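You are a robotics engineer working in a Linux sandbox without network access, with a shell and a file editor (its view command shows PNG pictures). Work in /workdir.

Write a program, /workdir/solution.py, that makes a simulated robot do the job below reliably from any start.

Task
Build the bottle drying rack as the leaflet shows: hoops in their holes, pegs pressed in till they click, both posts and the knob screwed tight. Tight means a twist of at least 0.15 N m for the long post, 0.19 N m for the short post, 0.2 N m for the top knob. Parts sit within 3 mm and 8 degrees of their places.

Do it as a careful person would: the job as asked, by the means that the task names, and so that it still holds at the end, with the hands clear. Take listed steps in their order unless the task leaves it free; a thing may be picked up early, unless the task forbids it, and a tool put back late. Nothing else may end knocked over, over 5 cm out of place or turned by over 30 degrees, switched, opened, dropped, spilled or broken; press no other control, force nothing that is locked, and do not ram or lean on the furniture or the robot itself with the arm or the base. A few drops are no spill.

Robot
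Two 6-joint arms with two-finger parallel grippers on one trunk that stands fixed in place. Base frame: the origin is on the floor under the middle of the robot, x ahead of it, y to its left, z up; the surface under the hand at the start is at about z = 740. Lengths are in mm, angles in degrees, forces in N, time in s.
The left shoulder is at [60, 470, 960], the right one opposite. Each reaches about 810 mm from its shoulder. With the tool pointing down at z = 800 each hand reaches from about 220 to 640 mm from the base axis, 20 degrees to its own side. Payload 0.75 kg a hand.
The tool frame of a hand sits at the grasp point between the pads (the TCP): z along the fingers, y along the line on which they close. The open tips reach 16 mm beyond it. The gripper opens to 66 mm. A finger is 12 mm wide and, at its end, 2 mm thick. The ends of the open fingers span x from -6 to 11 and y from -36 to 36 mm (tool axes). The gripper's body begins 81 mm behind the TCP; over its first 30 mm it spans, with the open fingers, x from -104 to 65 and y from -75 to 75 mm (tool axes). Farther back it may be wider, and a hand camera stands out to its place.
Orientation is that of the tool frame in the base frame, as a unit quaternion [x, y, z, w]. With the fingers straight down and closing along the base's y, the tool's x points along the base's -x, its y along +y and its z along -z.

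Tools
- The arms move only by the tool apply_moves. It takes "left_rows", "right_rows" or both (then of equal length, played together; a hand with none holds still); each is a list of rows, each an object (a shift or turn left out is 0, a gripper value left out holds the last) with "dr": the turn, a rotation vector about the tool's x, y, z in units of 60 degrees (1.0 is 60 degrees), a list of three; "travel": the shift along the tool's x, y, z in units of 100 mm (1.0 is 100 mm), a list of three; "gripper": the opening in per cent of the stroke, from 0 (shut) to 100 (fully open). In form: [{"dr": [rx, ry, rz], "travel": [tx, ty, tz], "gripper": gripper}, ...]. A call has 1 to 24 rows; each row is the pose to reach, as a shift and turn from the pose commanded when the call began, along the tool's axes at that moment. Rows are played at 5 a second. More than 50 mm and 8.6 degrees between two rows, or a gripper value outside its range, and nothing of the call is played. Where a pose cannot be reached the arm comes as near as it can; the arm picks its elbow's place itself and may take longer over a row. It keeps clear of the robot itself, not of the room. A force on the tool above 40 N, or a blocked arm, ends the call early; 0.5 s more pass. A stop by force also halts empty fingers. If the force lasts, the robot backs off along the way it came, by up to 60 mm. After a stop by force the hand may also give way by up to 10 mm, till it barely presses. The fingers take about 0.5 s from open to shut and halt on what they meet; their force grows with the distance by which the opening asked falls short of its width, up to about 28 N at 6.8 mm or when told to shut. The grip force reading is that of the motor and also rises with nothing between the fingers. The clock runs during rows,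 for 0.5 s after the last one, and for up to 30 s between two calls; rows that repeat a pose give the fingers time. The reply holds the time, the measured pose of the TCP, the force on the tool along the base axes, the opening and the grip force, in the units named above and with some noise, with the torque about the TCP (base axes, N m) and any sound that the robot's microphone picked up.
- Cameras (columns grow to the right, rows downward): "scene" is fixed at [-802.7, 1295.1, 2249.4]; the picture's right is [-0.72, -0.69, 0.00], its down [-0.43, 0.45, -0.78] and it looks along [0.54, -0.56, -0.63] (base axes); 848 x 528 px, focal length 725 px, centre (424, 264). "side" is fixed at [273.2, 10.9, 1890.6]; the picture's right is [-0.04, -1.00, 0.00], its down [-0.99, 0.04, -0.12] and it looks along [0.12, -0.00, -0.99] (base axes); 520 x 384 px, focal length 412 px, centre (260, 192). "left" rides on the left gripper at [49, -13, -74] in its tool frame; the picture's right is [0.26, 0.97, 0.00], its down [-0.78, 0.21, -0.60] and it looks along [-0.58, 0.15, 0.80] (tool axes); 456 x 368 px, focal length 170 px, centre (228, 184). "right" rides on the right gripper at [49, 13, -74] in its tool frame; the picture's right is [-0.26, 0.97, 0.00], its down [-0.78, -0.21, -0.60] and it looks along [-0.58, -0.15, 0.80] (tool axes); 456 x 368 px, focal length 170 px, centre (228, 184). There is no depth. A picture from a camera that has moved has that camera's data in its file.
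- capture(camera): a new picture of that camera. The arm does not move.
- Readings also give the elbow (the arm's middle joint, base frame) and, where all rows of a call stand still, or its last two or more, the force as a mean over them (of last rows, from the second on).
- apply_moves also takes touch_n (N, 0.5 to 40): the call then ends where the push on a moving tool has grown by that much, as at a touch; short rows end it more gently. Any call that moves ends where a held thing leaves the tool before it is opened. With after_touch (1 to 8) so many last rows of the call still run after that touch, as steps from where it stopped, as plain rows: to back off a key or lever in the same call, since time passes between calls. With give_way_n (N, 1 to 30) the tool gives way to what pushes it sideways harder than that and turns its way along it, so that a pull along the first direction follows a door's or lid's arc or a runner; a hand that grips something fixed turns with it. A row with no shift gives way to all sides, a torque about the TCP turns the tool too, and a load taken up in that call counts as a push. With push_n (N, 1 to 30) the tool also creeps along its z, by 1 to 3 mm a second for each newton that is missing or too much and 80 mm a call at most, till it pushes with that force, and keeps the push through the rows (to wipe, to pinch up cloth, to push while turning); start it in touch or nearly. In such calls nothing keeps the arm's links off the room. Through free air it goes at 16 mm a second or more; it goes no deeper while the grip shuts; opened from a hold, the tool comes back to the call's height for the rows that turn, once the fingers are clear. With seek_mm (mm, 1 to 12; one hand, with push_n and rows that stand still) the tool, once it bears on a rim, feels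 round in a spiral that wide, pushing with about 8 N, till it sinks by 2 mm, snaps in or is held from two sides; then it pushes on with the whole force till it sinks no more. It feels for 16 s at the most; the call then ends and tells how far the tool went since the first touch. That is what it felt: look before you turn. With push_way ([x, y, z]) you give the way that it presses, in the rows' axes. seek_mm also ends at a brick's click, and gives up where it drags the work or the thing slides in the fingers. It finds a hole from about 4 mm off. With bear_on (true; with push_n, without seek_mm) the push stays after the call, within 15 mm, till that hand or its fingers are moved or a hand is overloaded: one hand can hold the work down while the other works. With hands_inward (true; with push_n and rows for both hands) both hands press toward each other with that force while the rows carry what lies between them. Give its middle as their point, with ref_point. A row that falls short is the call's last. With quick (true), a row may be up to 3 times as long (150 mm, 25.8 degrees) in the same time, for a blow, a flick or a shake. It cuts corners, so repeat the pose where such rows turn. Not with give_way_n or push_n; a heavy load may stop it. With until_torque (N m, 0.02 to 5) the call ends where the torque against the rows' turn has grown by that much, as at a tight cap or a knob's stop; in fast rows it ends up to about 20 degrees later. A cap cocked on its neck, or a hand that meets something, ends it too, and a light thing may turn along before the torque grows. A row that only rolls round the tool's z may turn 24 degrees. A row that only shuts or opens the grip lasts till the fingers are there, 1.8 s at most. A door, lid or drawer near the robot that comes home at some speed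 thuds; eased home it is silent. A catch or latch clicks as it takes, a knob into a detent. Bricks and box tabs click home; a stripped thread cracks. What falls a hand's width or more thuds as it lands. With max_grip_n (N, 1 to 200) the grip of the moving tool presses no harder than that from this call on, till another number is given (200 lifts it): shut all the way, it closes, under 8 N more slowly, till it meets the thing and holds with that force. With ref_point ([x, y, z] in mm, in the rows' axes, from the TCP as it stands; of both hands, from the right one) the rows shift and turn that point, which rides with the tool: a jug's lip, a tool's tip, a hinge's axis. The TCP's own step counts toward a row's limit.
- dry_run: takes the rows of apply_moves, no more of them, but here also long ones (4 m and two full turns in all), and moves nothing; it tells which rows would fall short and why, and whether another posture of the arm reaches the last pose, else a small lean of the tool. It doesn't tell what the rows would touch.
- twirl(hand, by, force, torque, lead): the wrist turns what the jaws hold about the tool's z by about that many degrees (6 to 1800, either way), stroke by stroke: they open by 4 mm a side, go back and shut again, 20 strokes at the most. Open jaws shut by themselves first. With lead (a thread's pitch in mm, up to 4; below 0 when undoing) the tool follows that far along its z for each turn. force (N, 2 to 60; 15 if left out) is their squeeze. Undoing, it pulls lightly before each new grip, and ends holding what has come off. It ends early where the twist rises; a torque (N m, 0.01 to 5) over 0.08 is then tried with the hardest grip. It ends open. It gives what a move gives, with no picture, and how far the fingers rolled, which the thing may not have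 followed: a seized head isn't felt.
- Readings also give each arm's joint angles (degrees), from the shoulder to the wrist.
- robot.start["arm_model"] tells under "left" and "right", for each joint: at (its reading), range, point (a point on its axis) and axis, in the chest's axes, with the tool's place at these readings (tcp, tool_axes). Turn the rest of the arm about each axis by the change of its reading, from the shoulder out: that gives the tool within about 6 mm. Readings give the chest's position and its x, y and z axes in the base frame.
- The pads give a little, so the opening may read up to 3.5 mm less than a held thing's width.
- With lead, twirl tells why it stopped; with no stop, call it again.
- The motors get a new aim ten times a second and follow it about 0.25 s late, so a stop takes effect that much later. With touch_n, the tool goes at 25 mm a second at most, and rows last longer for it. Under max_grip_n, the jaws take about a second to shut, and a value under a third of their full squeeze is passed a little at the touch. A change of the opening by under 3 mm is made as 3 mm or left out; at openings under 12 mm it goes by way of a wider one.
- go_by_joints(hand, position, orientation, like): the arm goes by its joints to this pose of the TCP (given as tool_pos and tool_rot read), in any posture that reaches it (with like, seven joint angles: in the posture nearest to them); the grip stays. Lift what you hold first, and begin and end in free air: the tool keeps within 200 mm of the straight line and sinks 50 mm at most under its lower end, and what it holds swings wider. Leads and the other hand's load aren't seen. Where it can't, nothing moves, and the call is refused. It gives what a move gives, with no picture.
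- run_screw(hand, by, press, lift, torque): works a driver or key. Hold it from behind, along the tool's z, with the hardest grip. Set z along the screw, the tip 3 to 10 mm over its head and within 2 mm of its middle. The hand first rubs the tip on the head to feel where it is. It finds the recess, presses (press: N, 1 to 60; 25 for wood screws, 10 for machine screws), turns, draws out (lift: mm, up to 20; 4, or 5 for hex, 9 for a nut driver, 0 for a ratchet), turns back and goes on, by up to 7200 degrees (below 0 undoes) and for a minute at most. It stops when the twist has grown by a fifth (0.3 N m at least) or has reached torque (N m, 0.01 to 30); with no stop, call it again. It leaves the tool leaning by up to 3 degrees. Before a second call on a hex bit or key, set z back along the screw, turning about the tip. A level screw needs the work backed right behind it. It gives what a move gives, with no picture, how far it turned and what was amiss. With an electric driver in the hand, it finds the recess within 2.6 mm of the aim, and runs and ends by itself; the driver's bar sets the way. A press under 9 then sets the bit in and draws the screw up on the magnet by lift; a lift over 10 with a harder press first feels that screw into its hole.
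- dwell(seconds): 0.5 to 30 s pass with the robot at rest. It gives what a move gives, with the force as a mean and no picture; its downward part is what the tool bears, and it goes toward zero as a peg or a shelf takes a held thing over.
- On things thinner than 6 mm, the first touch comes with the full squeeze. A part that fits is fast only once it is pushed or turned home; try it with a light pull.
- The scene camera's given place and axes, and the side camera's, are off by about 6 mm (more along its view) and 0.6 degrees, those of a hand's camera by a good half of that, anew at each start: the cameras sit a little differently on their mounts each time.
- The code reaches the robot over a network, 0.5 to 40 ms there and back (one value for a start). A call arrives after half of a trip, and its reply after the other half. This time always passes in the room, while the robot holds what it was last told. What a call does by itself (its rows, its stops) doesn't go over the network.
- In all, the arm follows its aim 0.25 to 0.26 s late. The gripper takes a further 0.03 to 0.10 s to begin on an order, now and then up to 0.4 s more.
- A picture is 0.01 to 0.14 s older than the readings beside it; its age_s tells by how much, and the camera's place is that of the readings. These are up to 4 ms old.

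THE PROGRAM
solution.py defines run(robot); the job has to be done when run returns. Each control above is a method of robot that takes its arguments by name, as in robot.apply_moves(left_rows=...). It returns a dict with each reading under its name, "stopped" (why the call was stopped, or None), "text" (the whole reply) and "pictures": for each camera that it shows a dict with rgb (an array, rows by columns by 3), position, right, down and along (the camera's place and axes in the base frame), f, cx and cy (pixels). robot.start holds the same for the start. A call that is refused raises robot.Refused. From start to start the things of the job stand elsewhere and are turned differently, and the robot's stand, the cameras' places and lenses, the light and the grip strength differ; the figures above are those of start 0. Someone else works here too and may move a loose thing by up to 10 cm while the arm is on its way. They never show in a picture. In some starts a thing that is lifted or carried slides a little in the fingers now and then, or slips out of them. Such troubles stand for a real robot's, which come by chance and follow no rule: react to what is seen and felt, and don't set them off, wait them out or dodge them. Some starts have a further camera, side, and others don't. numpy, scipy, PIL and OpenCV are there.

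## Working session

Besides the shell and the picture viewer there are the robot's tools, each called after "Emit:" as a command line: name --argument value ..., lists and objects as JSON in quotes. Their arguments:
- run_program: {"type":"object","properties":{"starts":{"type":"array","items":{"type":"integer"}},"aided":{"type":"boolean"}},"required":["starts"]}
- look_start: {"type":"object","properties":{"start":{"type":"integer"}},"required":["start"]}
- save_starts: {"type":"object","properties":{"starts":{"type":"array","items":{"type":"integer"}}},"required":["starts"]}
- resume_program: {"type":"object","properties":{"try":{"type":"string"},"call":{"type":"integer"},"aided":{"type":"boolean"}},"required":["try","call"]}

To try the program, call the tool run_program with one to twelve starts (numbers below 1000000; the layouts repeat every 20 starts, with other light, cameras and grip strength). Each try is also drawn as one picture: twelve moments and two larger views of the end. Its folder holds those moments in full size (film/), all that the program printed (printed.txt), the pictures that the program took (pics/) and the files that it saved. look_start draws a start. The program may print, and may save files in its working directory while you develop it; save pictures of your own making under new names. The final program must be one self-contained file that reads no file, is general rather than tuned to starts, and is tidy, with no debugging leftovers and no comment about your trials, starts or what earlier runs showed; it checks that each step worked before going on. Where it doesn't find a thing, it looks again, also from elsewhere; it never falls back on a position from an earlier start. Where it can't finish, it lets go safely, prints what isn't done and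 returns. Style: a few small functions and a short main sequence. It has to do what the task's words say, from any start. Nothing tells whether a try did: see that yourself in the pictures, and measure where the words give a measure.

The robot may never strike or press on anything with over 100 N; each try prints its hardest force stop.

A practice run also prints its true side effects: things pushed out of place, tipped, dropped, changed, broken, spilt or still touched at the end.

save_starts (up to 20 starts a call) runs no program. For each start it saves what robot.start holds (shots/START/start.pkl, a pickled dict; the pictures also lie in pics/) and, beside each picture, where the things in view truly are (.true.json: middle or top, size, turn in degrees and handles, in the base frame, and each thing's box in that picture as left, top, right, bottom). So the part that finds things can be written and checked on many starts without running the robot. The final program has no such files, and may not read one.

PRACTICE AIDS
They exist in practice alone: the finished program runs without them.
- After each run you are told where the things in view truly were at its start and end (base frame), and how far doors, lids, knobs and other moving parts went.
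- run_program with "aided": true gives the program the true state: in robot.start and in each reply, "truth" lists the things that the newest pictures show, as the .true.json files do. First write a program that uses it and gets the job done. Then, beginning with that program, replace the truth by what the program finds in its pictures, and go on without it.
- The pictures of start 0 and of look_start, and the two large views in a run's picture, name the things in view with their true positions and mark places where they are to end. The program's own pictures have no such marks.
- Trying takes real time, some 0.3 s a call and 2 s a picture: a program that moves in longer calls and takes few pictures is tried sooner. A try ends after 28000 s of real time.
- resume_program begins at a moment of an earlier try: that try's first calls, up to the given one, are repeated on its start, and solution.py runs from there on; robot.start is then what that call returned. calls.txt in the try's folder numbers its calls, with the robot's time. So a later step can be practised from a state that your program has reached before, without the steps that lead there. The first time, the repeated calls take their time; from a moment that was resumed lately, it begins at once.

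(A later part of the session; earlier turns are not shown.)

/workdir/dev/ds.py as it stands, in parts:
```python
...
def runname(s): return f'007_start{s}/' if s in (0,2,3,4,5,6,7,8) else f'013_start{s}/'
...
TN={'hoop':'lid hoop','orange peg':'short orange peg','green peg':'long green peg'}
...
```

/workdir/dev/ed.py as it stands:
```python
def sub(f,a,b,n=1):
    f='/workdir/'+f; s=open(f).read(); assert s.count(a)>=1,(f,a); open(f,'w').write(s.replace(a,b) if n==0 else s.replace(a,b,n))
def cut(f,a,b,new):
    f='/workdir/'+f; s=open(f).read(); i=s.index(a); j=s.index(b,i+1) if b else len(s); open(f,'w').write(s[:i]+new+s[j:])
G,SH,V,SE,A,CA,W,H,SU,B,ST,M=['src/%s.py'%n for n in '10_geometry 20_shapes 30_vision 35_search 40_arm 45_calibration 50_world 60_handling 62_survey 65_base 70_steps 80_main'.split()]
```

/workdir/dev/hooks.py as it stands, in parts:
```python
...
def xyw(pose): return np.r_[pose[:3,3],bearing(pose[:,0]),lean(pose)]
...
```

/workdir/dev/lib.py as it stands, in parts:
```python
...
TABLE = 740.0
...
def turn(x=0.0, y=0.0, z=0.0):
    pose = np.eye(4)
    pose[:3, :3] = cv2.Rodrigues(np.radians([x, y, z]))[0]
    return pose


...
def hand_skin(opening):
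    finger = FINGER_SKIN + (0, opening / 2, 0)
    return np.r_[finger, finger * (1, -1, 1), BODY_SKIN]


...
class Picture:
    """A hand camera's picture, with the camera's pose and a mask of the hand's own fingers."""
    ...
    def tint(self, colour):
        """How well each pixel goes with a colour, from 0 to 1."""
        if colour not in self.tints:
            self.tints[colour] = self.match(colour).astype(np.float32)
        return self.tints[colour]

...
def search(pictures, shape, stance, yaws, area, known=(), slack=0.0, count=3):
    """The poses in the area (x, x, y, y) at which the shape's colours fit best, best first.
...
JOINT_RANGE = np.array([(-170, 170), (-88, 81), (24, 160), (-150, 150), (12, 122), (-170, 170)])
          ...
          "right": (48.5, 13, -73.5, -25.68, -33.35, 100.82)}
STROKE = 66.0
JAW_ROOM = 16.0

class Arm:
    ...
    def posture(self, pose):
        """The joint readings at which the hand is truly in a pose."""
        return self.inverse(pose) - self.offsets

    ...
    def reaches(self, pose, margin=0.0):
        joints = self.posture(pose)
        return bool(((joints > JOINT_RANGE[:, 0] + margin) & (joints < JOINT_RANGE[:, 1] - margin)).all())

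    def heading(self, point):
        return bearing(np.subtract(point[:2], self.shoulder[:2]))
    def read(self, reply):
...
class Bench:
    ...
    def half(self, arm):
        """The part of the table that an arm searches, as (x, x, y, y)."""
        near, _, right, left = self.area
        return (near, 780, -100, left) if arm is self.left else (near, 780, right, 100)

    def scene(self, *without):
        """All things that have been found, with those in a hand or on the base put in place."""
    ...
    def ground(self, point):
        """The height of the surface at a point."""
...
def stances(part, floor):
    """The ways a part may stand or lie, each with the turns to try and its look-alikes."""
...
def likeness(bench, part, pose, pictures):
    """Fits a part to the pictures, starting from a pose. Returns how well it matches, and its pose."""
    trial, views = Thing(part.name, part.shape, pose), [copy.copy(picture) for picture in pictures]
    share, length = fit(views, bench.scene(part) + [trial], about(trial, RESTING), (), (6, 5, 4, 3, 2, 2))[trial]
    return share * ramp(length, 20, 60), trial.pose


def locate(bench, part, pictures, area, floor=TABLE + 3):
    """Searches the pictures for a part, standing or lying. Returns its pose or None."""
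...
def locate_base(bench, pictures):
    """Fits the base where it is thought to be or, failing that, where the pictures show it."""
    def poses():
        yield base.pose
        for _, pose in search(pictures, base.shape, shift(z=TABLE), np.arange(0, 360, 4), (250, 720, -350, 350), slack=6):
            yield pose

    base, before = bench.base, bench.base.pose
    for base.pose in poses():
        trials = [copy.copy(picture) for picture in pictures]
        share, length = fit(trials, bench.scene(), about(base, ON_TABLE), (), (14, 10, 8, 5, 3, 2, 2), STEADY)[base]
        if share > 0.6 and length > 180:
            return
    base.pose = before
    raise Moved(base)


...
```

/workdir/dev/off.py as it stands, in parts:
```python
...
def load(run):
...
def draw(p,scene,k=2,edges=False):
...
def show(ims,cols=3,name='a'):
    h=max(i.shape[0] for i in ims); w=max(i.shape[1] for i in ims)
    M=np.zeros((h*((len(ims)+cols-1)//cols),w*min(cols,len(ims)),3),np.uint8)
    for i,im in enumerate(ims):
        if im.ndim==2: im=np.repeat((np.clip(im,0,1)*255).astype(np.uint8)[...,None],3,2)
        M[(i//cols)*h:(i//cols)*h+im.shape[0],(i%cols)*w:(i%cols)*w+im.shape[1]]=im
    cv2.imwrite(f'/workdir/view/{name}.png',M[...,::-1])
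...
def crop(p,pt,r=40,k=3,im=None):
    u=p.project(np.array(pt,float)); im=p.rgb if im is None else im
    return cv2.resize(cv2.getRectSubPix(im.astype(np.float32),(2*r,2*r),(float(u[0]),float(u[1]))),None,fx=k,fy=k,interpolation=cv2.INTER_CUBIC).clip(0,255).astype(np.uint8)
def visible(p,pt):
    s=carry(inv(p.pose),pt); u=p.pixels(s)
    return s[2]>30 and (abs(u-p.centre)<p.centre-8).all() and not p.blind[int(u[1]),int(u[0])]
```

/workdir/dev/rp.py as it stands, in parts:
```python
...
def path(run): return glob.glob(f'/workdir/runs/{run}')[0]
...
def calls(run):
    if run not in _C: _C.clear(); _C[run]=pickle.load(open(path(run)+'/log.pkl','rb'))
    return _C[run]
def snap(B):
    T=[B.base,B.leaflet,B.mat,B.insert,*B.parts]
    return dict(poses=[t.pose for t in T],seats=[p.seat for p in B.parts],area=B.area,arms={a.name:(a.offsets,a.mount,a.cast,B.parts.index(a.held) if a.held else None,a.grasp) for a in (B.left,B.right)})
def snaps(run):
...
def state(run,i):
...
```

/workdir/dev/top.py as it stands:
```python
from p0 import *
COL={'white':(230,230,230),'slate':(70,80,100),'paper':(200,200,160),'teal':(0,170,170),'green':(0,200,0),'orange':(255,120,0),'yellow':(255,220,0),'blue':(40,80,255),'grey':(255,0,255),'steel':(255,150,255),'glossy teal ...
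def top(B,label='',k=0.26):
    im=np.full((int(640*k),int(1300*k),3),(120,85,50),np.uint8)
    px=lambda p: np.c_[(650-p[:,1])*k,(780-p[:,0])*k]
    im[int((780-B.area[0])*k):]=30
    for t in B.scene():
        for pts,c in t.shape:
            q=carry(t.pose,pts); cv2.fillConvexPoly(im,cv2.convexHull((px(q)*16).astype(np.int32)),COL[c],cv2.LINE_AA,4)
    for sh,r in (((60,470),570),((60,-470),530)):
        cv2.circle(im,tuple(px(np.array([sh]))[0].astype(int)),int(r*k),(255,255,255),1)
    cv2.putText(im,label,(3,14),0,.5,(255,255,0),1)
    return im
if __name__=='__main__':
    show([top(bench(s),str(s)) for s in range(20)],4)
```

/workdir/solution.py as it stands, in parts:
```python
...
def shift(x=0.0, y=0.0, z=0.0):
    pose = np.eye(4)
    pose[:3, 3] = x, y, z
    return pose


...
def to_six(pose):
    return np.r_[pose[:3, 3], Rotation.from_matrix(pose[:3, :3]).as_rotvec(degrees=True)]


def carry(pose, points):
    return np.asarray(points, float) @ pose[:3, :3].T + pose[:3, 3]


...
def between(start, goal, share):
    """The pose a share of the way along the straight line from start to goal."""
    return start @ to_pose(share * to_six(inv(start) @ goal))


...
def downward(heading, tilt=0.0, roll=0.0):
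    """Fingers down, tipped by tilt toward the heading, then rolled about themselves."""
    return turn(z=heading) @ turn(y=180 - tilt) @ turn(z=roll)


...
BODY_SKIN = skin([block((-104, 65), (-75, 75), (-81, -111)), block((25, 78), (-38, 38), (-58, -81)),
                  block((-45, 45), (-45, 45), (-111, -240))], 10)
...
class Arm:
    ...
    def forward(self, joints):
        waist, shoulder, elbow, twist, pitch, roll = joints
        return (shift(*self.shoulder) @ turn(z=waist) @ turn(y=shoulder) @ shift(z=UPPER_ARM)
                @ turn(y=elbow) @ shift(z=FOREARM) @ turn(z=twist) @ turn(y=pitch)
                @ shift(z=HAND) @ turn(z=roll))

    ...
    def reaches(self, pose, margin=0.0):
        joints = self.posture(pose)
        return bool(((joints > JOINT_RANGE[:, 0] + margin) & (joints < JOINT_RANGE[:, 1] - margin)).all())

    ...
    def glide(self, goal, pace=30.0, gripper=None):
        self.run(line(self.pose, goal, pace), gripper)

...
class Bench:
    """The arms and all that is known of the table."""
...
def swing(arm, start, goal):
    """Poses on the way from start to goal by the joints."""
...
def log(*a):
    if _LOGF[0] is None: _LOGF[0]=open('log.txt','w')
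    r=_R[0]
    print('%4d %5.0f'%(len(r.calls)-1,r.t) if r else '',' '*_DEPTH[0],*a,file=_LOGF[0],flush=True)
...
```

View /workdir/start0/pics/000_scene.png

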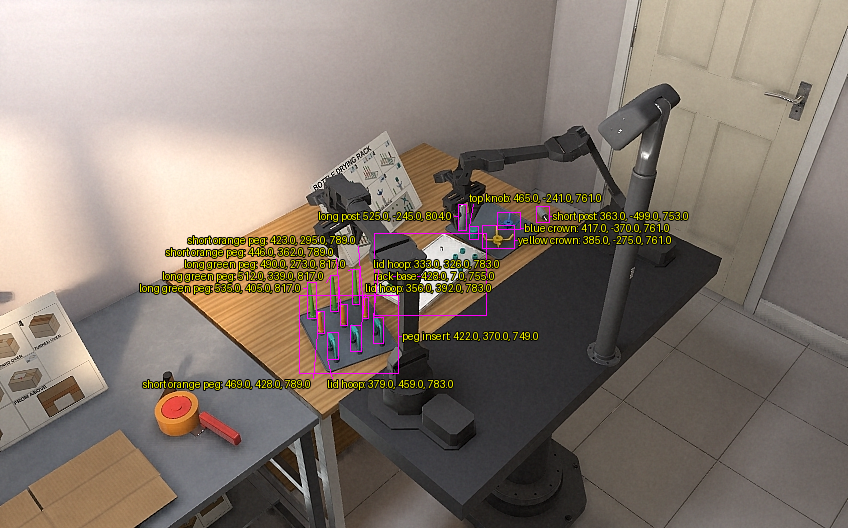

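```bash
cd /workdir && cat > /tmp/probe.py <<'E'
import re
def _run(robot):
    import pickle
    B=Bench(robot); rng=np.random.default_rng(0); out=[]
    for a in B.arms:
        a.glide(a.home,gripper=42)
        n=0
        while n<(260 if a is B.right else 60):
            p=np.array([rng.uniform(230,400),a.side*rng.uniform(0,640),rng.uniform(750,860)])
            pose=shift(*p)@downward(rng.uniform(-100,100),rng.choice([0,0,15,30,45,60]),rng.choice([0,180]) if rng.random()<.5 else rng.uniform(-180,180))
            first=shift(x=60,z=110)@pose
            if not(a.reaches(pose,2) and a.reaches(first,2)): continue
            if carry(pose,BODY_SKIN)[:,0].min()>240: continue
            here=a.forward(a.command); sw=swing(a,here,first)
            P=[sw[len(sw)*k//6] for k in range(1,6)]+[first]+[between(first,pose,k/18) for k in range(1,19)]
            rows=[{"travel":(s[:3]/100).tolist(),"dr":(s[3:]/60).tolist()} for s in (to_six(inv(here)@q) for q in P)]
            try: r=robot.dry_run(**{a.name+'_rows':rows})
            except robot.Refused as e: log('refused',e); n+=1; continue
            out.append((a.name,P,r['text'])); n+=1
    pickle.dump(out,open('probe.pkl','wb'))
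E
python3 dev/build.py /tmp/probe.py; tail -5 solution.py; cat dev/build.py
```

```text
            rows=[{"travel":(s[:3]/100).tolist(),"dr":(s[3:]/60).tolist()} for s in (to_six(inv(here)@q) for q in P)]
            try: r=robot.dry_run(**{a.name+'_rows':rows})
            except robot.Refused as e: log('refused',e); n+=1; continue
            out.append((a.name,P,r['text'])); n+=1
    pickle.dump(out,open('probe.pkl','wb'))
"""build.py [test.py]: joins src/ into solution.py; with a test file, adds the dev hooks and that file."""
import sys,glob
code=''.join(open(f).read() for f in sorted(glob.glob('/workdir/src/*.py')))
open('/workdir/dev/lib.py','w').write(code)
if len(sys.argv)>1:
    code+='\n'+open('/workdir/dev/hooks.py').read()+'\n'+open(sys.argv[1]).read()
open('/workdir/solution.py','w').write(code)
```

Emit:
run_program --starts '[0]' --aided true

```text
start 0: the program ran to its end; ended at 17 s after 322 calls; force stops 0; side effects: none; picture: runs/020_start0/film.png
truly, at the start (base frame, mm): rack base middle [428.0, 7.0, 755.0], turned -84.0 degrees; lid hoop middle [379.0, 459.0, 783.0], turned -109.0 degrees; lid hoop middle [356.0, 392.0, 783.0], turned -109.0 degrees; lid hoop middle [333.0, 326.0, 783.0], turned -109.0 degrees; yellow crown middle [385.0, -275.0, 761.0], turned -90.0 degrees; blue crown middle [417.0, -370.0, 761.0], turned 78.0 degrees; long green peg middle [535.0, 405.0, 817.0], turned -109.0 degrees; long green peg middle [512.0, 339.0, 817.0], turned -109.0 degrees; long green peg middle [490.0, 273.0, 817.0], turned -109.0 degrees; short orange peg middle [469.0, 428.0, 789.0], turned -109.0 degrees; short orange peg middle [446.0, 362.0, 789.0], turned -109.0 degrees; short orange peg middle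 [423.0, 295.0, 789.0], turned -109.0 degrees; long post middle [525.0, -245.0, 804.0], turned -90.0 degrees; short post middle [363.0, -499.0, 753.0], turned 149.0 degrees; top knob middle [465.0, -241.0, 761.0], turned 119.0 degrees; peg insert middle [422.0, 370.0, 749.0], turned -109.0 degrees
truly, at the end (base frame, mm): rack base middle [428.0, 7.0, 755.0], turned -84.0 degrees; lid hoop middle [379.0, 459.0, 783.0], turned -109.0 degrees; lid hoop middle [356.0, 392.0, 783.0], turned -109.0 degrees; lid hoop middle [333.0, 326.0, 783.0], turned -109.0 degrees; yellow crown middle [385.0, -275.0, 761.0], turned -90.0 degrees; blue crown middle [417.0, -370.0, 761.0], turned 78.0 degrees; long green peg middle [535.0, 405.0, 817.0], turned -109.0 degrees; long green peg middle [512.0, 339.0, 817.0], turned -109.0 degrees; long green peg middle [490.0, 273.0, 817.0], turned -109.0 degrees; short orange peg middle [469.0, 428.0, 789.0], turned -109.0 degrees; short orange peg middle [446.0, 362.0, 789.0], turned -109.0 degrees; short orange peg middle [423.0, 295.0, 789.0], turned -109.0 degrees; long post middle [525.0, -245.0, 804.0], turned -90.0 degrees; short post middle [363.0, -499.0, 753.0], turned 149.0 degrees; top knob middle [465.0, -241.0, 761.0], turned 119.0 degrees; peg insert middle [422.0, 370.0, 749.0], turned -109.0 degrees
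```

```bash
cd /workdir/dev && cat > v4.py <<'E'
from rp import *
import re
D=pickle.load(open('/workdir/runs/020_start0/probe.pkl','rb'))
print(len(D)); 
for d in D[:4]: print(d[2][:400])
import collections
print(collections.Counter(re.sub(r'[-\d.]+','#',d[2])[:90] for d in D).most_common(8))
E
python3 v4.py
```

```text
320
every row is in reach
right hand would fall short: row 5, 6, 7, 8, 9, 10, 11, 12, 13, 14, 15, 16, 17, 18, 19, 20, 21, 22, 23, 24 (row 5: joint 6 at its end (1 is at the shoulder); short by 6.0 mm and 75.0 degrees; no clear posture reaches the last pose from here; it does with the tool turned by [-9.0, 17.0, 23.0] degrees about the base axes)
every row is in reach
right hand would fall short: row 20, 21, 22, 23, 24 (row 20: the arm would meet the robot's body; short by 7.0 mm and 0.0 degrees; no clear posture reaches the last pose from here; it does with the tool turned by [4.0, 14.0, -1.0] degrees about the base axes)
[('every row is in reach', 261), ('right hand would fall short: row #, #, #, #, #, #, #, #, #, #, #, #, #, #, #, #, #, #, # (', 13), ("right hand would fall short: row # (row #: the arm would meet the robot's body; short by #", 8), ("right hand would fall short: row #, # (row #: the arm would meet the robot's body; short b", 7), ('right hand would fall short: row #, #, #, #, #, #, #, #, #, #, #, #, #, #, #, #, #, #, #, ', 4), ("right hand would fall short: row #, #, #, #, #, # (row #: the arm would meet the robot's b", 3), ("right hand would fall short: row #, #, #, #, #, #, # (row #: the arm would meet the robot'", 3), ("right hand would fall short: row #, #, #, # (row #: the arm would meet the robot's body; s", 3)]
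```

```bash
cd /workdir/dev && cat > v4.py <<'E'
from rp import *
import re
D=pickle.load(open('/workdir/runs/020_start0/probe.pkl','rb'))
ok=[];bad=[]
for name,P,t in D:
    m=re.search(r'\(row (\d+): ([^;]*);',t)
    if not m: ok+=P[5:]
    elif 'body' in m[2] and int(m[1])>6: k=int(m[1])-1; ok+=P[5:k]; bad.append(P[k])
real=[o[3] for o in pickle.load(open('/tmp/body.pkl','rb'))]
print(len(ok),len(bad))
S=hand_skin(42)[::2]
OK=np.array([carry(p,S) for p in ok[::2]]); BAD=np.array([carry(p,S) for p in bad]); RE=np.array([carry(p,S) for p in real])
def d(A,x,z):
    dx=A[...,0]-x; dz=A[...,2]-z
    return (np.hypot(np.maximum(dx,0),np.maximum(dz,0))+np.minimum(np.maximum(dx,dz),0)).min(1)
res=[]
for x in range(150,260,10):
    for z in range(800,940,10):
        b=d(BAD,x,z); res.append((b.std(),x,z,b.mean(),b.min(),b.max(),np.mean(d(OK,x,z)<b.max()),d(RE,x,z).min(),d(RE,x,z).max()))
for r in sorted(res)[:10]: print(np.round(r,2))
E
python3 v4.py
```

```text
5516 37
[ 15.9 170.  880.  -26.2 -57.1   6.2   0.1 -54.4  16.4]
[ 15.9 180.  890.  -36.2 -67.1  -3.8   0.1 -64.4   6.4]
[ 15.9 190.  900.  -46.2 -77.1 -13.8   0.1 -74.4  -3.6]
[ 15.9 200.  910.  -56.2 -87.1 -23.8   0.1 -84.4 -13.6]
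[ 15.9 210.  920.  -66.2 -97.1 -33.8   0.1 -94.4 -23.6]
[  15.9  220.   930.   -76.2 -107.1  -43.8    0.1 -104.4  -33.6]
[ 16.2 160.  870.  -16.  -47.1  16.3   0.1 -44.4  26.4]
[ 16.6 170.  890.  -29.2 -58.7   6.2   0.1 -58.4  16.4]
[ 16.6 180.  900.  -39.2 -68.7  -3.8   0.1 -68.4   6.4]
[ 16.6 190.  910.  -49.2 -78.7 -13.8   0.1 -78.4  -3.6]
```

```bash
cd /workdir/dev && cat >> v4.py <<'E'
print('---')
from scipy.optimize import differential_evolution
okp=np.array(ok[::3]); badp=np.array(bad+real[::6])
def dist(P,v):
    x,z=v[:2]; out=[]
    for c in v[2:].reshape(-1,4):
        q=P[:,:3,:3]@c[:3]+P[:,:3,3]; dx=q[:,0]-x; dz=q[:,2]-z
        out.append(np.hypot(np.maximum(dx,0),np.maximum(dz,0))+np.minimum(np.maximum(dx,dz),0)-c[3])
    return np.min(out,0)
def cost(v): return np.mean(np.abs(dist(np.array(bad),v)))+30*np.mean(np.maximum(-dist(okp,v),0))
for n in (1,2,3):
    r=differential_evolution(cost,[(120,230),(780,920)]+[(-90,70),(0,0.01),(-200,0),(10,90)]*n,seed=0,maxiter=150,popsize=12)
    print(r.fun,r.x,dist(badp,r.x).round())
E
python3 v4.py | sed -n '/---/,$p'
```

```text
---
11.256444337353601 [186.6 830.2 -15.8   0.  -94.4  66.1] [ 34.  -6.   0.  18.  13.   5.   9. -14.   3.   4.   0.  -4.  -6.   6.  -0.  53. -18.   2.   7.  -9.  -0.  13.   1.  -0.  36.   4.  -5. -26.  -1. -19.   0.   7.   6.  26.  -9.   7.  -8.  21.   6.
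 -16. -16. -17.  -5.  25.  23.  24.  24.  23.]
8.217602212278715 [ 223.3  872.2   -1.9    0.   -26.2   11.9  -26.6    0.  -102.9   14.4] [ 24.  -1.   6.  13.   3.   1.  -0. -11.   5.  11.   7.   4. -12.   7.   3.  -4.   0.   8.  13.  -9.   4.   0.   5. -16.   9.   0.  -1. -11.  -2. -10.  -1.  16.  21.  15.  -5.  14.  -0. -18. -25.
 -10. -10. -11. -14.  12.  11.  12.  12.  11.]
7.50599973940028 [ 179.1  826.8   -4.7    0.    -2.6   61.4   -9.3    0.  -101.8   70.6  -88.9    0.  -105.9   27. ] [ 21.  -4.   1.  14.  -0.   9.  -6.  -6.   3.   1.   5.  -0.  -4.   3.  -0.   1. -21.   1.   9.  -0.   1.  15.   0. -10.  15.  14.   1. -30.   5.  -8.  -0.   6.   1.  -0.  -2.  10.  -1. -13. -30.
  -5.  -5.  -6.  -5.   1.  -1.   0.   0.  -1.]
```

```bash
cd /workdir/dev && cat ds.py p0.py p2.py; ls ../runs; cat >> v4.py <<'E'
print('===')
for r1,r2 in ((62,80),(66,88),(66,95),(70,100),(75,95)):
    v=np.array([180,827,0,0,0,r1,-10,0,-102,r2])
    print(r1,r2,(dist(badp,v)>0).sum(),dist(badp,v).max().round(),(dist(okp,v)<0).mean().round(3))
E
sed -i 's/for n in (1,2,3)/for n in ()/' v4.py; python3 v4.py | sed -n '/===/,$p'; nproc
```

```text
from off import *
import os
def runname(s): return f'007_start{s}/' if s in (0,2,3,4,5,6,7,8) else f'013_start{s}/'
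def get(s):
    """calibrated bench + pictures (calibration cached)"""
    f=f'/workdir/dev/cache/cal{s}.pkl'; os.makedirs('/workdir/dev/cache',exist_ok=True)
    run=f'/workdir/runs/{runname(s)}log.pkl'
    if not os.path.exists(f):
        C,A,P,base=calibrated(run); B=lib.B
        B.area=table_area(P); place_fixtures(B,P)
        pickle.dump(([(a.offsets,a.mount,a.cast) for a in A.values()],[t.pose for t in (B.base,B.leaflet,B.mat,B.insert)],B.area),open(f,'wb'))
    C,A,P=load(run); B=lib.B; cal,poses,B.area=pickle.load(open(f,'rb'))
    for a,c in zip(A.values(),cal): a.offsets,a.mount,a.cast=c
    for t,p in zip((B.base,B.leaflet,B.mat,B.insert),poses): t.pose=p
    for p in P: p.place()
    return B,C,P
TN={'hoop':'lid hoop','orange peg':'short orange peg','green peg':'long green peg'}
def gauge(B,C):
    tb=truths(C,'rack base')[0]; return shift(*tb['centre'][:2],740)@turn(z=tb['yaw'])@inv(B.base.pose)
def perr(B,C,part):
    if part.pose is None: return 999
    c=carry(gauge(B,C)@part.pose,(0,0,39.5 if part.name=='short post' else 0)); return min(norm(c[:2]-t['centre'][:2]) for t in truths(C,TN.get(part.name,part.name)))
if __name__=='__main__':
  for s in map(int,sys.argv[1:]):
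    B,C,P=get(s); out=''
    for part in B.parts:
        arm=B.arm_for(part); locate(B,part,[p for p in P if p.arm is arm],B.half(arm)); d=perr(B,C,part)
        out+=' %.2f%s'%(part.quality,'(d%.0f)'%d if d>6 else '')
    pickle.dump([p.pose for p in B.parts],open(f'/workdir/dev/cache/parts{s}.pkl','wb'))
    print(s,out,flush=True)
from ds import *
def bench(s):
    f=f'/workdir/dev/cache/start{s}.pkl'
    if not os.path.exists(f):
        C=pickle.load(open(f'/workdir/runs/{runname(s)}log.pkl','rb')); st={k:v for k,v in C[-1][2].items() if k!='pictures'}; pickle.dump({**{k:v for k,v in C[0][2].items() if k!='pictures'},**st},open(f,'wb'))
    class R: start=pickle.load(open(f,'rb'))
    B=Bench(R); cal,poses,B.area=pickle.load(open(f'/workdir/dev/cache/cal{s}.pkl','rb'))
    for a,c in zip((B.left,B.right),cal): a.offsets,a.mount,a.cast=c
    for t,p in zip((B.base,B.leaflet,B.mat,B.insert),poses): t.pose=p
    for p,q in zip(B.parts,pickle.load(open(f'/workdir/dev/cache/parts{s}.pkl','rb'))): p.pose=q
    return B
if __name__=='__main__':
  for s in range(20):
    B=bench(s); pts=np.concatenate([carry(t.pose,t.skin) for t in (B.mat,B.insert,B.leaflet)]); pts=pts[pts[:,2]<770][::3]; ob=pts[:,0]+1j*pts[:,1]; ob=ob[abs(ob.imag)<420]
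    X,Y,W=np.meshgrid(np.arange(280,600,10),np.arange(-140,200,10),np.arange(-270,-30,6)); c=(X+1j*Y).ravel(); u=np.exp(1j*np.radians(W.ravel()))
    SL,SR=60+470j,60-470j
    pg=np.max([abs(c+u*complex(*p)-SL)-(660 if k=='orange' else 650) for k in PEG_SLOTS for p in PEG_SLOTS[k]],0)
    hp=np.max([np.minimum(abs(c+u*(complex(*p)+85j)-SL),abs(c+u*(complex(*p)-85j)-SL))-575 for p in HOOP_SLOTS],0)
    sd=abs(c+u*complex(*STUD)-SR)-530
    edge=np.min([(c+u*complex(a*180,b*90)).real for a in(-1,1) for b in(-1,1)],0)-B.area[0]
    out=''
    for name,cost in (('all',np.max([pg,hp,sd*2],0)),('h+p',np.maximum(pg,hp)),('p+t',np.maximum(pg,sd*2))):
        for i in np.argsort(cost+1e3*(edge<5)):
            l=(ob-c[i])/u[i]
            if np.maximum(abs(l.real)-180,abs(l.imag)-90).min()>10: break
        out+=' | %s %4.0f (%d,%d,%d) sd%4.0f'%(name,cost[i],c[i].real,c[i].imag,np.angle(u[i],1),sd[i])
    print('%2d'%s,xyw(B.base.pose)[[0,1,3]].round(),out)
"""dry run of the planner: no robot"""
from top import *
import lib
def fake_pick(b,a,p,g):
    a.held,a.grasp=p,g; OUT.append('%s%.0f%s'%(p.name[0],180-lean(g),'f' if g[1,1]<-.5 or g[0,1]>.5 else '')+('/%d'%g[2,3] if 'green' in p.name else ''))
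def fake_put(b,a,pose):
    a.held.pose=pose; a.held=None; OUT.append('>%s'%('up' if lean(pose)<5 else 'LY'))
def fake_drag(b,a,g,m):
    c,u=pulled(flat(b.base.place),flat(b.base.pose[:,0]),flat(carry(g,(3,0,12))),m); b.base.pose=shift(c.real,c.imag,740)@turn(z=np.angle(u,1)); OUT.append('d%s%.0f'%(a.name[0],180-lean(g)))
lib.pick,lib.put_down,lib.drag=fake_pick,fake_put,fake_drag
lib.travel=lambda *a,**k:None
def step(B,parts,seat,tilts,n):
    arrange(B,n); o=str(overreach(B,flat(B.base.place),flat(B.base.pose[:,0])).round().astype(int))
    if o!=getattr(B,'o',0): OUT.append(o); B.o=o
    a,seat=fetch(B,parts,seat(),tilts); p=a.held; a.held=None; p.seat=seat
ims=[]
for s in map(int,sys.argv[1:]):
    B=bench(s); OUT=[]; t0=time.time()
    try:
        for slot in HOOP_SLOTS: step(B,B.hoops,lambda:next_seat(B,HOOP_SLOTS),SLANTS,(1,.25,.25))
        for c in PEG_SLOTS:
            for slot in PEG_SLOTS[c]: step(B,B.pegs[c],lambda:next_seat(B,PEG_SLOTS[c]),SLANTS,(0,1,.7))
        for p,t in ((B.posts[0],(0,)),(B.crowns[0],SLANTS),(B.posts[1],(0,)),(B.crowns[1],SLANTS),(B.knob,(0,))): step(B,[p],B.tower_seat,t,(0,0,1))
    except Trouble as e: OUT.append('TROUBLE '+str(e))
    print('%2d'%s,' '.join(OUT),'%ds'%(time.time()-t0),flush=True); ims.append(top(B,str(s)))
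show(ims,4,'p%s'%sys.argv[1])
002_start17
003_start0
004_start13
004_start4
005_start1
006_start1
007_start0
007_start2
007_start3
007_start4
007_start5
007_start6
007_start7
007_start8
008_start4
009_start4
010_start4
011_start4
012_start4
013_start1
013_start10
013_start11
013_start12
013_start13
013_start14
013_start15
013_start16
013_start17
013_start18
013_start19
013_start9
014_start19
014_start6
015_start0
015_start11
015_start15
015_start16
015_start17
015_start2
015_start3
015_start4
015_start8
015_start9
016_start100
016_start101
016_start103
016_start104
016_start106
016_start108
016_start109
016_start114
016_start116
016_start117
017_start108
018_start108
019_start10
019_start11
019_start12
019_start15
019_start16
019_start17
019_start2
019_start4
019_start5
019_start7
020_start0
===
62 80 14 24.0 0.018
66 88 10 20.0 0.038
66 95 9 20.0 0.051
70 100 8 16.0 0.062
75 95 8 11.0 0.067
2
```

```bash
cd /workdir/dev && cat >> v4.py <<'E'
v=np.array([180,827,0,0,0,64,-10,0,-102,78])
for p,x in sorted(zip(badp,dist(badp,v)),key=lambda o:-o[1])[:16]:
    print(round(x),p[:3,3].round(),'z',p[:3,2].round(2)*10,'x',p[:3,0].round(2)*10,'body',carry(p,(-10,0,-102)).round(),'skin min',round(d(carry(p,S)[None],180,827)[0]))
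for X,Z,m in ((180,827,0),(180,827,15),(180,827,25),(180,827,35)):
    print(m,(d(np.array([carry(p,S) for p in badp]),X,Z)>m).sum(),(d(OK,X,Z)<m).mean().round(3))
E
python3 v4.py | sed -n '/===/,$p' | tail -20
```

```text
26 [323. 406. 873.] z [ 8.2  2.7 -5. ] x [4.8 1.5 8.7] body [235. 377. 916.] skin min 0
25 [ 343. -214.  828.] z [ 7.4  0.5 -6.7] x [ 6.7 -1.8  7.2] body [ 261. -218.  890.] skin min 5
24 [ 343. -211.  828.] z [ 7.4  0.6 -6.7] x [ 6.7 -1.6  7.2] body [ 261. -216.  889.] skin min 6
24 [ 343. -215.  827.] z [ 7.3  0.4 -6.8] x [ 6.7 -1.9  7.2] body [ 261. -218.  888.] skin min 4
23 [ 342. -210.  826.] z [ 7.3  0.7 -6.8] x [ 6.8 -1.5  7.2] body [ 260. -216.  888.] skin min 6
23 [ 341. -214.  827.] z [ 7.4  0.6 -6.7] x [ 6.7 -1.8  7.2] body [ 260. -218.  889.] skin min 4
22 [ 266. -462.  832.] z [ 2.  -1.6 -9.7] x [ 9.4 -2.3  2.4] body [ 236. -443.  928.] skin min 56
16 [ 257. -455.  849.] z [ 3.   6.4 -7.1] x [2.8 6.5 7.1] body [ 224. -527.  914.] skin min 9
14 [ 289. -516.  830.] z [ 2.2  8.4 -5. ] x [ 9.4 -0.5  3.3] body [ 257. -601.  878.] skin min -3
10 [ 254. -543.  785.] z [  0.  -0. -10.] x [10.   0.9  0. ] body [ 244. -544.  887.] skin min 41
9 [ 247. -415.  857.] z [ 0.9  8.6 -5. ] x [-0.5 -5.  -8.7] body [ 238. -498.  917.] skin min 16
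7 [257. -25. 860.] z [ 8.5 -1.9 -5. ] x [-2.8 -9.5 -1.2] body [173.   4. 912.] skin min 3
6 [ 259. -538.  801.] z [ 1.5 -4.8 -8.7] x [ 2.5 -8.3  5. ] body [ 241. -481.  884.] skin min 3
2 [251. 390. 804.] z [-0.1  8.7 -5. ] x [ 0.  -5.  -8.7] body [251. 306. 864.] skin min -3
2 [ 272. -189.  796.] z [ 4.4 -2.3 -8.7] x [-4.   8.1 -4.2] body [ 231. -174.  888.] skin min -3
-1 [267. 102. 796.] z [ 5.  -0.4 -8.7] x [-8.6  0.7 -5. ] body [225. 105. 890.] skin min -14
0 18 0.026
15 4 0.071
25 3 0.109
35 2 0.151
```

```bash
cd /workdir && python3 - <<'E'
import sys; sys.path.insert(0,'dev')
from ed import *
sub(A,'''STROKE = 66.0
''','''STAND = (192.0, 839.0)  # the front and the top of the robot's own stand
STROKE = 66.0
''')
sub(A,'''        joints = self.posture(pose)
        return bool(((joints > JOINT_RANGE[:, 0] + margin) & (joints < JOINT_RANGE[:, 1] - margin)).all())
''','''        joints = self.posture(pose)
        return bool(((joints > JOINT_RANGE[:, 0] + margin) & (joints < JOINT_RANGE[:, 1] - margin)).all()
                    and (carry(pose, BODY_SKIN[::8])[:, ::2] > STAND).any(1).all())
''')
sub(W,'if share > 0.6 and length > 180:','if share > 0.6 and length > 100:')
E
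python3 dev/build.py dev/t0.py; cat > dev/sv.py <<'E'
"""all surveys, with calibration, cached: get(name)->(Bench, pictures, truth poses in the bench's gauge)"""
from rp import *
import ds
NAMES=[ds.runname(s)[:-1] for s in range(20)]+[f.split('/')[-2] for f in sorted(glob.glob('/workdir/runs/0[12][1-9]_*/snaps.pkl')) if f.split('/')[-2][:3] in ('016','019')]
def get(name):
    f=f'/workdir/dev/cache/sv_{name}.pkl'
    if not os.path.exists(f):
        if name[:3] in('007','013'):
            B,C,P=ds.get(int(name.split('start')[1]))
        else:
            C=calls(name); S=snaps(name); n=int([l for l in open(path(name)+'/log.txt') if 'locate_parts' in l][0].split()[0])
            B,_,_=state(name,min(i for i in S if i>n)); P=[]
            for i,(m,k,r) in enumerate(C[:n+1]):
                if 'left_tool_pos' in r:
                    for a in B.arms: a.read(r)
                if m=='capture': a=B.left if k['camera']=='left' else B.right; P.append(Picture(r['pictures'][a.name],a))
        st={k:v for k,v in C[0][2].items() if k!='pictures'}
        pickle.dump((st,snap(B),[(p.arm.name,p.data,p.joints,p.opening) for p in P]),open(f,'wb'))
    st,s,ps=pickle.load(open(f,'rb'))
    class R: start=st
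    B=Bench(R); B.area=s['area']; P=[]
    for t,p in zip([B.base,B.leaflet,B.mat,B.insert],s['poses']): t.pose=p
    for a in B.arms: a.offsets,a.mount,a.cast=s['arms'][a.name][:3]
    for i,(n,d,j,o) in enumerate(ps):
        a=B.left if n=='left' else B.right; a.joints,a.opening=j,o; P.append(Picture(d,a)); P[-1].n=i
    tb=[t for t in st['truth'] if t['name']=='rack base'][0]; g=B.base.pose@inv(shift(*tb['centre'][:2],740)@turn(z=tb['yaw']))
    return B,P,[(t['name'],carry(g,t['centre']),t['yaw'],t['tilt']) for t in st['truth']]
CZ={'short post':39.5,'long post':59.5}
def err(part,pose,T):
    c=carry(pose,(0,0,CZ.get(part.name,0))); return min([norm(c[:2]-t[1][:2]) for t in T if t[0]==ds.TN.get(part.name,part.name)],default=-1)
if __name__=='__main__':
  for name in NAMES[int(sys.argv[1])::2]:
    B,P,T=get(name); own=[p for p in P if p.arm is B.right]; out=''
    for part in (*B.crowns,B.knob): part.pose=locate(B,part,own,B.half(B.right))
    for part in B.posts:
        c=[]; floor=TABLE+3
        for stance,yaws,variants in stances(part,floor):
            for score,pose in search(own,part.shape,stance,yaws,B.half(B.right),B.scene(part)):
                for variant in variants if score>.25 else ():
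                    guess=shift(z=B.ground(carry(pose,part.middle))-floor)@pose@variant
                    share,found=likeness(B,part,guess,own); c.append((share*score**.5,score,share,err(part,found,T),found))
        f=lambda L:'%.2f %.2f'%max(L,key=lambda o:o[0])[1:3] if L else '---- ----'
        bad=[o for o in c if o[3]>=35]
        out+=' | %s T %s flip %s F %s %s'%(part.name[0],f([o for o in c if o[3]<9]),f([o for o in c if 9<=o[3]<35]),f(bad),xyw(max(bad,key=lambda o:o[0])[4])[[0,1,4]].round().astype(int) if bad else '')
        good=[o for o in c if o[3]<9]; part.pose=max(good,key=lambda o:o[0])[4] if good else None
    print(name.ljust(13),out,flush=True)
E
cd dev; (OMP_NUM_THREADS=1 python3 sv.py 0 > /tmp/a0 & OMP_NUM_THREADS=1 python3 sv.py 1 > /tmp/a1; wait); sort /tmp/a0 /tmp/a1
```

```text
007_start0     | l T 0.81 0.79 flip 0.68 0.27 F 0.92 0.52 [ 435 -538   90] | s T 0.96 0.78 flip 0.96 0.64 F 0.74 0.14 [256  99   0]
007_start2     | l T 0.88 0.88 flip 0.63 0.46 F 0.93 0.51 [182 157  90] | s T 0.98 0.83 flip 0.98 0.52 F 0.60 0.13 [ 288 -144   90]
007_start3     | l T 0.83 0.77 flip 0.65 0.30 F 0.86 0.40 [ 353 -595   90] | s T 0.91 0.82 flip 0.91 0.61 F 0.86 0.48 [ 546 -298   90]
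007_start4     | l T 0.91 0.84 flip 0.70 0.31 F 0.89 0.43 [ 638 -245   90] | s T 0.98 0.74 flip 0.98 0.58 F 0.79 0.41 [184  76  90]
007_start5     | l T 0.89 0.83 flip ---- ---- F 0.80 0.57 [ 507 -675   90] | s T 0.95 0.83 flip 0.95 0.68 F 0.67 0.41 [ 470 -621   90]
007_start6     | l T 0.84 0.79 flip 0.64 0.27 F 0.85 0.40 [ 521 -379    0] | s T 0.93 0.80 flip 0.69 0.37 F 0.54 0.29 [ 521 -384   90]
007_start7     | l T 0.89 0.82 flip ---- ---- F 0.72 0.50 [ 394 -138   90] | s T 0.98 0.84 flip 0.98 0.52 F 0.85 0.26 [233 -11   0]
007_start8     | l T 0.86 0.68 flip 0.62 0.23 F 0.73 0.61 [ 633 -419   90] | s T 0.98 0.77 flip 0.98 0.57 F 0.62 0.23 [ 699 -393   90]
013_start1     | l T 0.92 0.82 flip ---- ---- F 0.90 0.48 [ 502 -417   90] | s T 0.97 0.81 flip 0.97 0.64 F 0.83 0.37 [277  -9  90]
013_start10    | l T 0.92 0.88 flip 0.68 0.42 F 0.88 0.56 [ 687 -188   90] | s T 0.99 0.67 flip 0.99 0.58 F 0.64 0.45 [ 492 -355   90]
013_start11    | l T 0.82 0.64 flip ---- ---- F 0.89 0.48 [549 -81  90] | s T 0.98 0.76 flip 0.98 0.58 F 0.74 0.40 [ 182 -241   90]
013_start12    | l T 0.77 0.70 flip ---- ---- F 0.94 0.41 [ 190 -230   90] | s T 0.97 0.80 flip 0.97 0.55 F 0.95 0.29 [ 190 -259   90]
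013_start13    | l T 0.89 0.70 flip ---- ---- F 0.89 0.46 [ 400 -579   90] | s T 0.96 0.80 flip 0.96 0.56 F 0.91 0.30 [185  82  90]
013_start14    | l T 0.92 0.76 flip 0.72 0.25 F 0.94 0.58 [ 639 -232   90] | s T 0.99 0.78 flip 0.99 0.61 F 0.88 0.17 [ 282 -297    0]
013_start15    | l T 0.84 0.78 flip 0.65 0.37 F 0.95 0.32 [ 450 -298   90] | s T 0.97 0.77 flip 0.97 0.58 F 0.79 0.40 [ 479 -252   90]
013_start16    | l T 0.82 0.76 flip 0.50 0.22 F 0.81 0.38 [ 570 -368    0] | s T 0.85 0.75 flip 0.58 0.28 F 0.46 0.29 [ 507 -382   90]
013_start17    | l T 0.86 0.88 flip ---- ---- F 0.91 0.52 [ 342 -291   90] | s T 0.96 0.82 flip 0.96 0.80 F 0.90 0.32 [191 139  90]
013_start18    | l T 0.91 0.82 flip 0.74 0.32 F 0.93 0.49 [ 388 -402   90] | s T 0.96 0.72 flip 0.96 0.64 F 0.72 0.27 [ 405 -454   90]
013_start19    | l T 0.89 0.75 flip 0.67 0.27 F 0.79 0.28 [ 526 -371    0] | s T 0.83 0.63 flip 0.50 0.26 F 0.42 0.37 [ 550 -359   90]
013_start9     | l T 0.87 0.82 flip ---- ---- F 0.83 0.58 [ 402 -537   90] | s T 0.96 0.83 flip 0.81 0.50 F 0.75 0.21 [241  40   0]
016_start100   | l T 0.85 0.81 flip ---- ---- F 0.91 0.50 [ 433 -536   90] | s T 0.96 0.73 flip 0.96 0.61 F 0.69 0.45 [ 371 -499   90]
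016_start101   | l T 0.89 0.86 flip 0.63 0.29 F 0.72 0.59 [ 393 -496   90] | s T 0.96 0.80 flip 0.96 0.62 F 0.62 0.42 [ 453 -452   90]
016_start103   | l T 0.86 0.87 flip 0.70 0.31 F 0.78 0.62 [ 254 -538   90] | s T 0.94 0.80 flip 0.94 0.62 F 0.65 0.28 [ 531 -364    0]
016_start104   | l T 0.91 0.83 flip ---- ---- F 0.91 0.46 [ 638 -251   90] | s T 0.97 0.83 flip 0.97 0.61 F 0.79 0.28 [ 182 -272   90]
016_start106   | l T 0.85 0.82 flip 0.59 0.28 F 0.82 0.41 [ 522 -378    0] | s T 0.84 0.78 flip 0.55 0.32 F 0.41 0.29 [ 525 -383   90]
016_start108   | l T 0.86 0.82 flip 0.65 0.26 F 0.94 0.46 [ 654 -403   90] | s T 0.98 0.71 flip 0.98 0.56 F 0.71 0.24 [276 -49   0]
016_start109   | l T 0.90 0.82 flip 0.68 0.26 F 0.80 0.45 [ 406 -543   90] | s T 0.96 0.84 flip 0.75 0.49 F 0.70 0.19 [ 241 -446    0]
016_start114   | l T ---- ---- flip ---- ---- F 0.94 0.61 [ 641 -230   90] | s T 0.98 0.79 flip 0.98 0.58 F 0.86 0.17 [ 293 -117    0]
016_start116   | l T 0.88 0.81 flip 0.56 0.28 F 0.87 0.49 [ 570 -368    0] | s T 0.88 0.81 flip 0.42 0.38 F 0.49 0.40 [ 570 -367   90]
016_start117   | l T 0.89 0.89 flip 0.71 0.34 F 0.90 0.52 [192 151  90] | s T 0.96 0.80 flip 0.96 0.79 F 0.84 0.48 [ 346 -346   90]
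019_start10    | l T 0.92 0.85 flip 0.69 0.39 F 0.89 0.54 [ 690 -189   90] | s T 0.98 0.67 flip 0.98 0.61 F 0.67 0.32 [ 475 -292   90]
019_start11    | l T 0.84 0.69 flip ---- ---- F 0.88 0.48 [584  27  90] | s T 0.98 0.76 flip 0.98 0.60 F 0.65 0.36 [565 -20  90]
019_start12    | l T 0.77 0.60 flip ---- ---- F 0.95 0.39 [ 189 -311   90] | s T 0.96 0.78 flip 0.96 0.53 F 0.95 0.32 [ 189 -340   90]
019_start15    | l T 0.84 0.76 flip 0.94 0.41 F 0.94 0.47 [ 530 -204   90] | s T 0.96 0.64 flip 0.96 0.37 F 0.77 0.27 [ 483 -239   90]
019_start16    | l T 0.86 0.74 flip 0.46 0.33 F 0.89 0.36 [ 571 -368    0] | s T 0.91 0.78 flip 0.46 0.29 F 0.46 0.30 [ 593 -363   90]
019_start17    | l T 0.86 0.89 flip ---- ---- F 0.95 0.56 [ 344 -290   90] | s T 0.96 0.82 flip 0.96 0.87 F ---- ---- 
019_start2     | l T 0.87 0.91 flip 0.66 0.48 F 0.93 0.53 [181 160  90] | s T 0.98 0.79 flip 0.98 0.52 F 0.79 0.39 [ 179 -420   90]
019_start4     | l T 0.92 0.82 flip 0.77 0.28 F 0.89 0.45 [ 638 -250   90] | s T 0.98 0.80 flip 0.98 0.60 F 0.81 0.35 [183 125  90]
019_start5     | l T 0.89 0.81 flip ---- ---- F 0.78 0.56 [ 509 -675   90] | s T 0.95 0.82 flip 0.95 0.72 F 0.67 0.39 [ 419 -679   90]
019_start7     | l T 0.88 0.84 flip ---- ---- F 0.74 0.49 [ 394 -140   90] | s T 0.98 0.86 flip 0.98 0.52 F 0.61 0.31 [236 -22  90]
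```

```bash
cd /workdir/dev && cat > v5.py <<'E'
from sv import *
ims=[]
for name in ('016_start114','019_start12'):
    B,P,T=get(name); own=[p for p in P if p.arm is B.right]; part=B.posts[0]
    c=[t for t in T if t[0]=='long post'][0][1]; print(c,B.area,xyw(B.leaflet.pose))
    for s,pose in search(own,part.shape,shift(z=743),[0],B.half(B.right),B.scene(part),count=6): print('%.2f'%s,xyw(pose),likeness(B,part,pose,own)[0])
    part.pose=shift(c[0],c[1],745); print(likeness(B,part,part.pose,own)[0]); part.pose=likeness(B,part,part.pose,own)[1]
    for p in own:
        if visible(p,c):
            im=draw(p,B.scene(),1); ims+=[crop(p,c,45,2),crop(p,c,45,2,im),crop(p,c,45,2,np.repeat(p.tint('grey')[...,None]*255,3,2))]
show(ims,9)
E
python3 v5.py
```

```text
[ 578.  -254.4  804. ] (np.float64(292.0), np.float64(796.0), np.float64(-596.0), np.float64(604.0)) [745.  69. 740.  -4.   0.]
0.89 [ 292. -242.  743.    0.    0.] 0.1143513406131885
0.87 [ 292. -269.  743.    0.    0.] 0.12912048541843932
0.81 [ 292. -194.  743.    0.    0.] 0.11554034821385954
0.80 [ 292. -296.  743.    0.    0.] 0.08855966547602663
0.79 [ 574. -260.  743.    0.    0.] 0.7840903797148625
0.76 [ 292. -323.  743.    0.    0.] 0.1007937707956019
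0.7683276280221244
[ 482.6 -291.9  804. ] (np.float64(184.0), np.float64(796.0), np.float64(-744.0), np.float64(572.0)) [628. -81. 740.  12.   0.]
0.77 [ 475. -297.  743.    0.    0.] 0.5072514867440739
0.69 [ 214. -162.  743.    0.    0.] 0.09334731725204445
0.68 [223.   6. 743.   0.   0.] 0.14733580048173833
0.68 [ 211. -306.  743.    0.    0.] 0.05136047715604223
0.68 [ 211. -108.  743.    0.    0.] 0.014322385113081577
0.68 [ 211. -240.  743.    0.    0.] 0.031662638793970285
0.775437243755037
```

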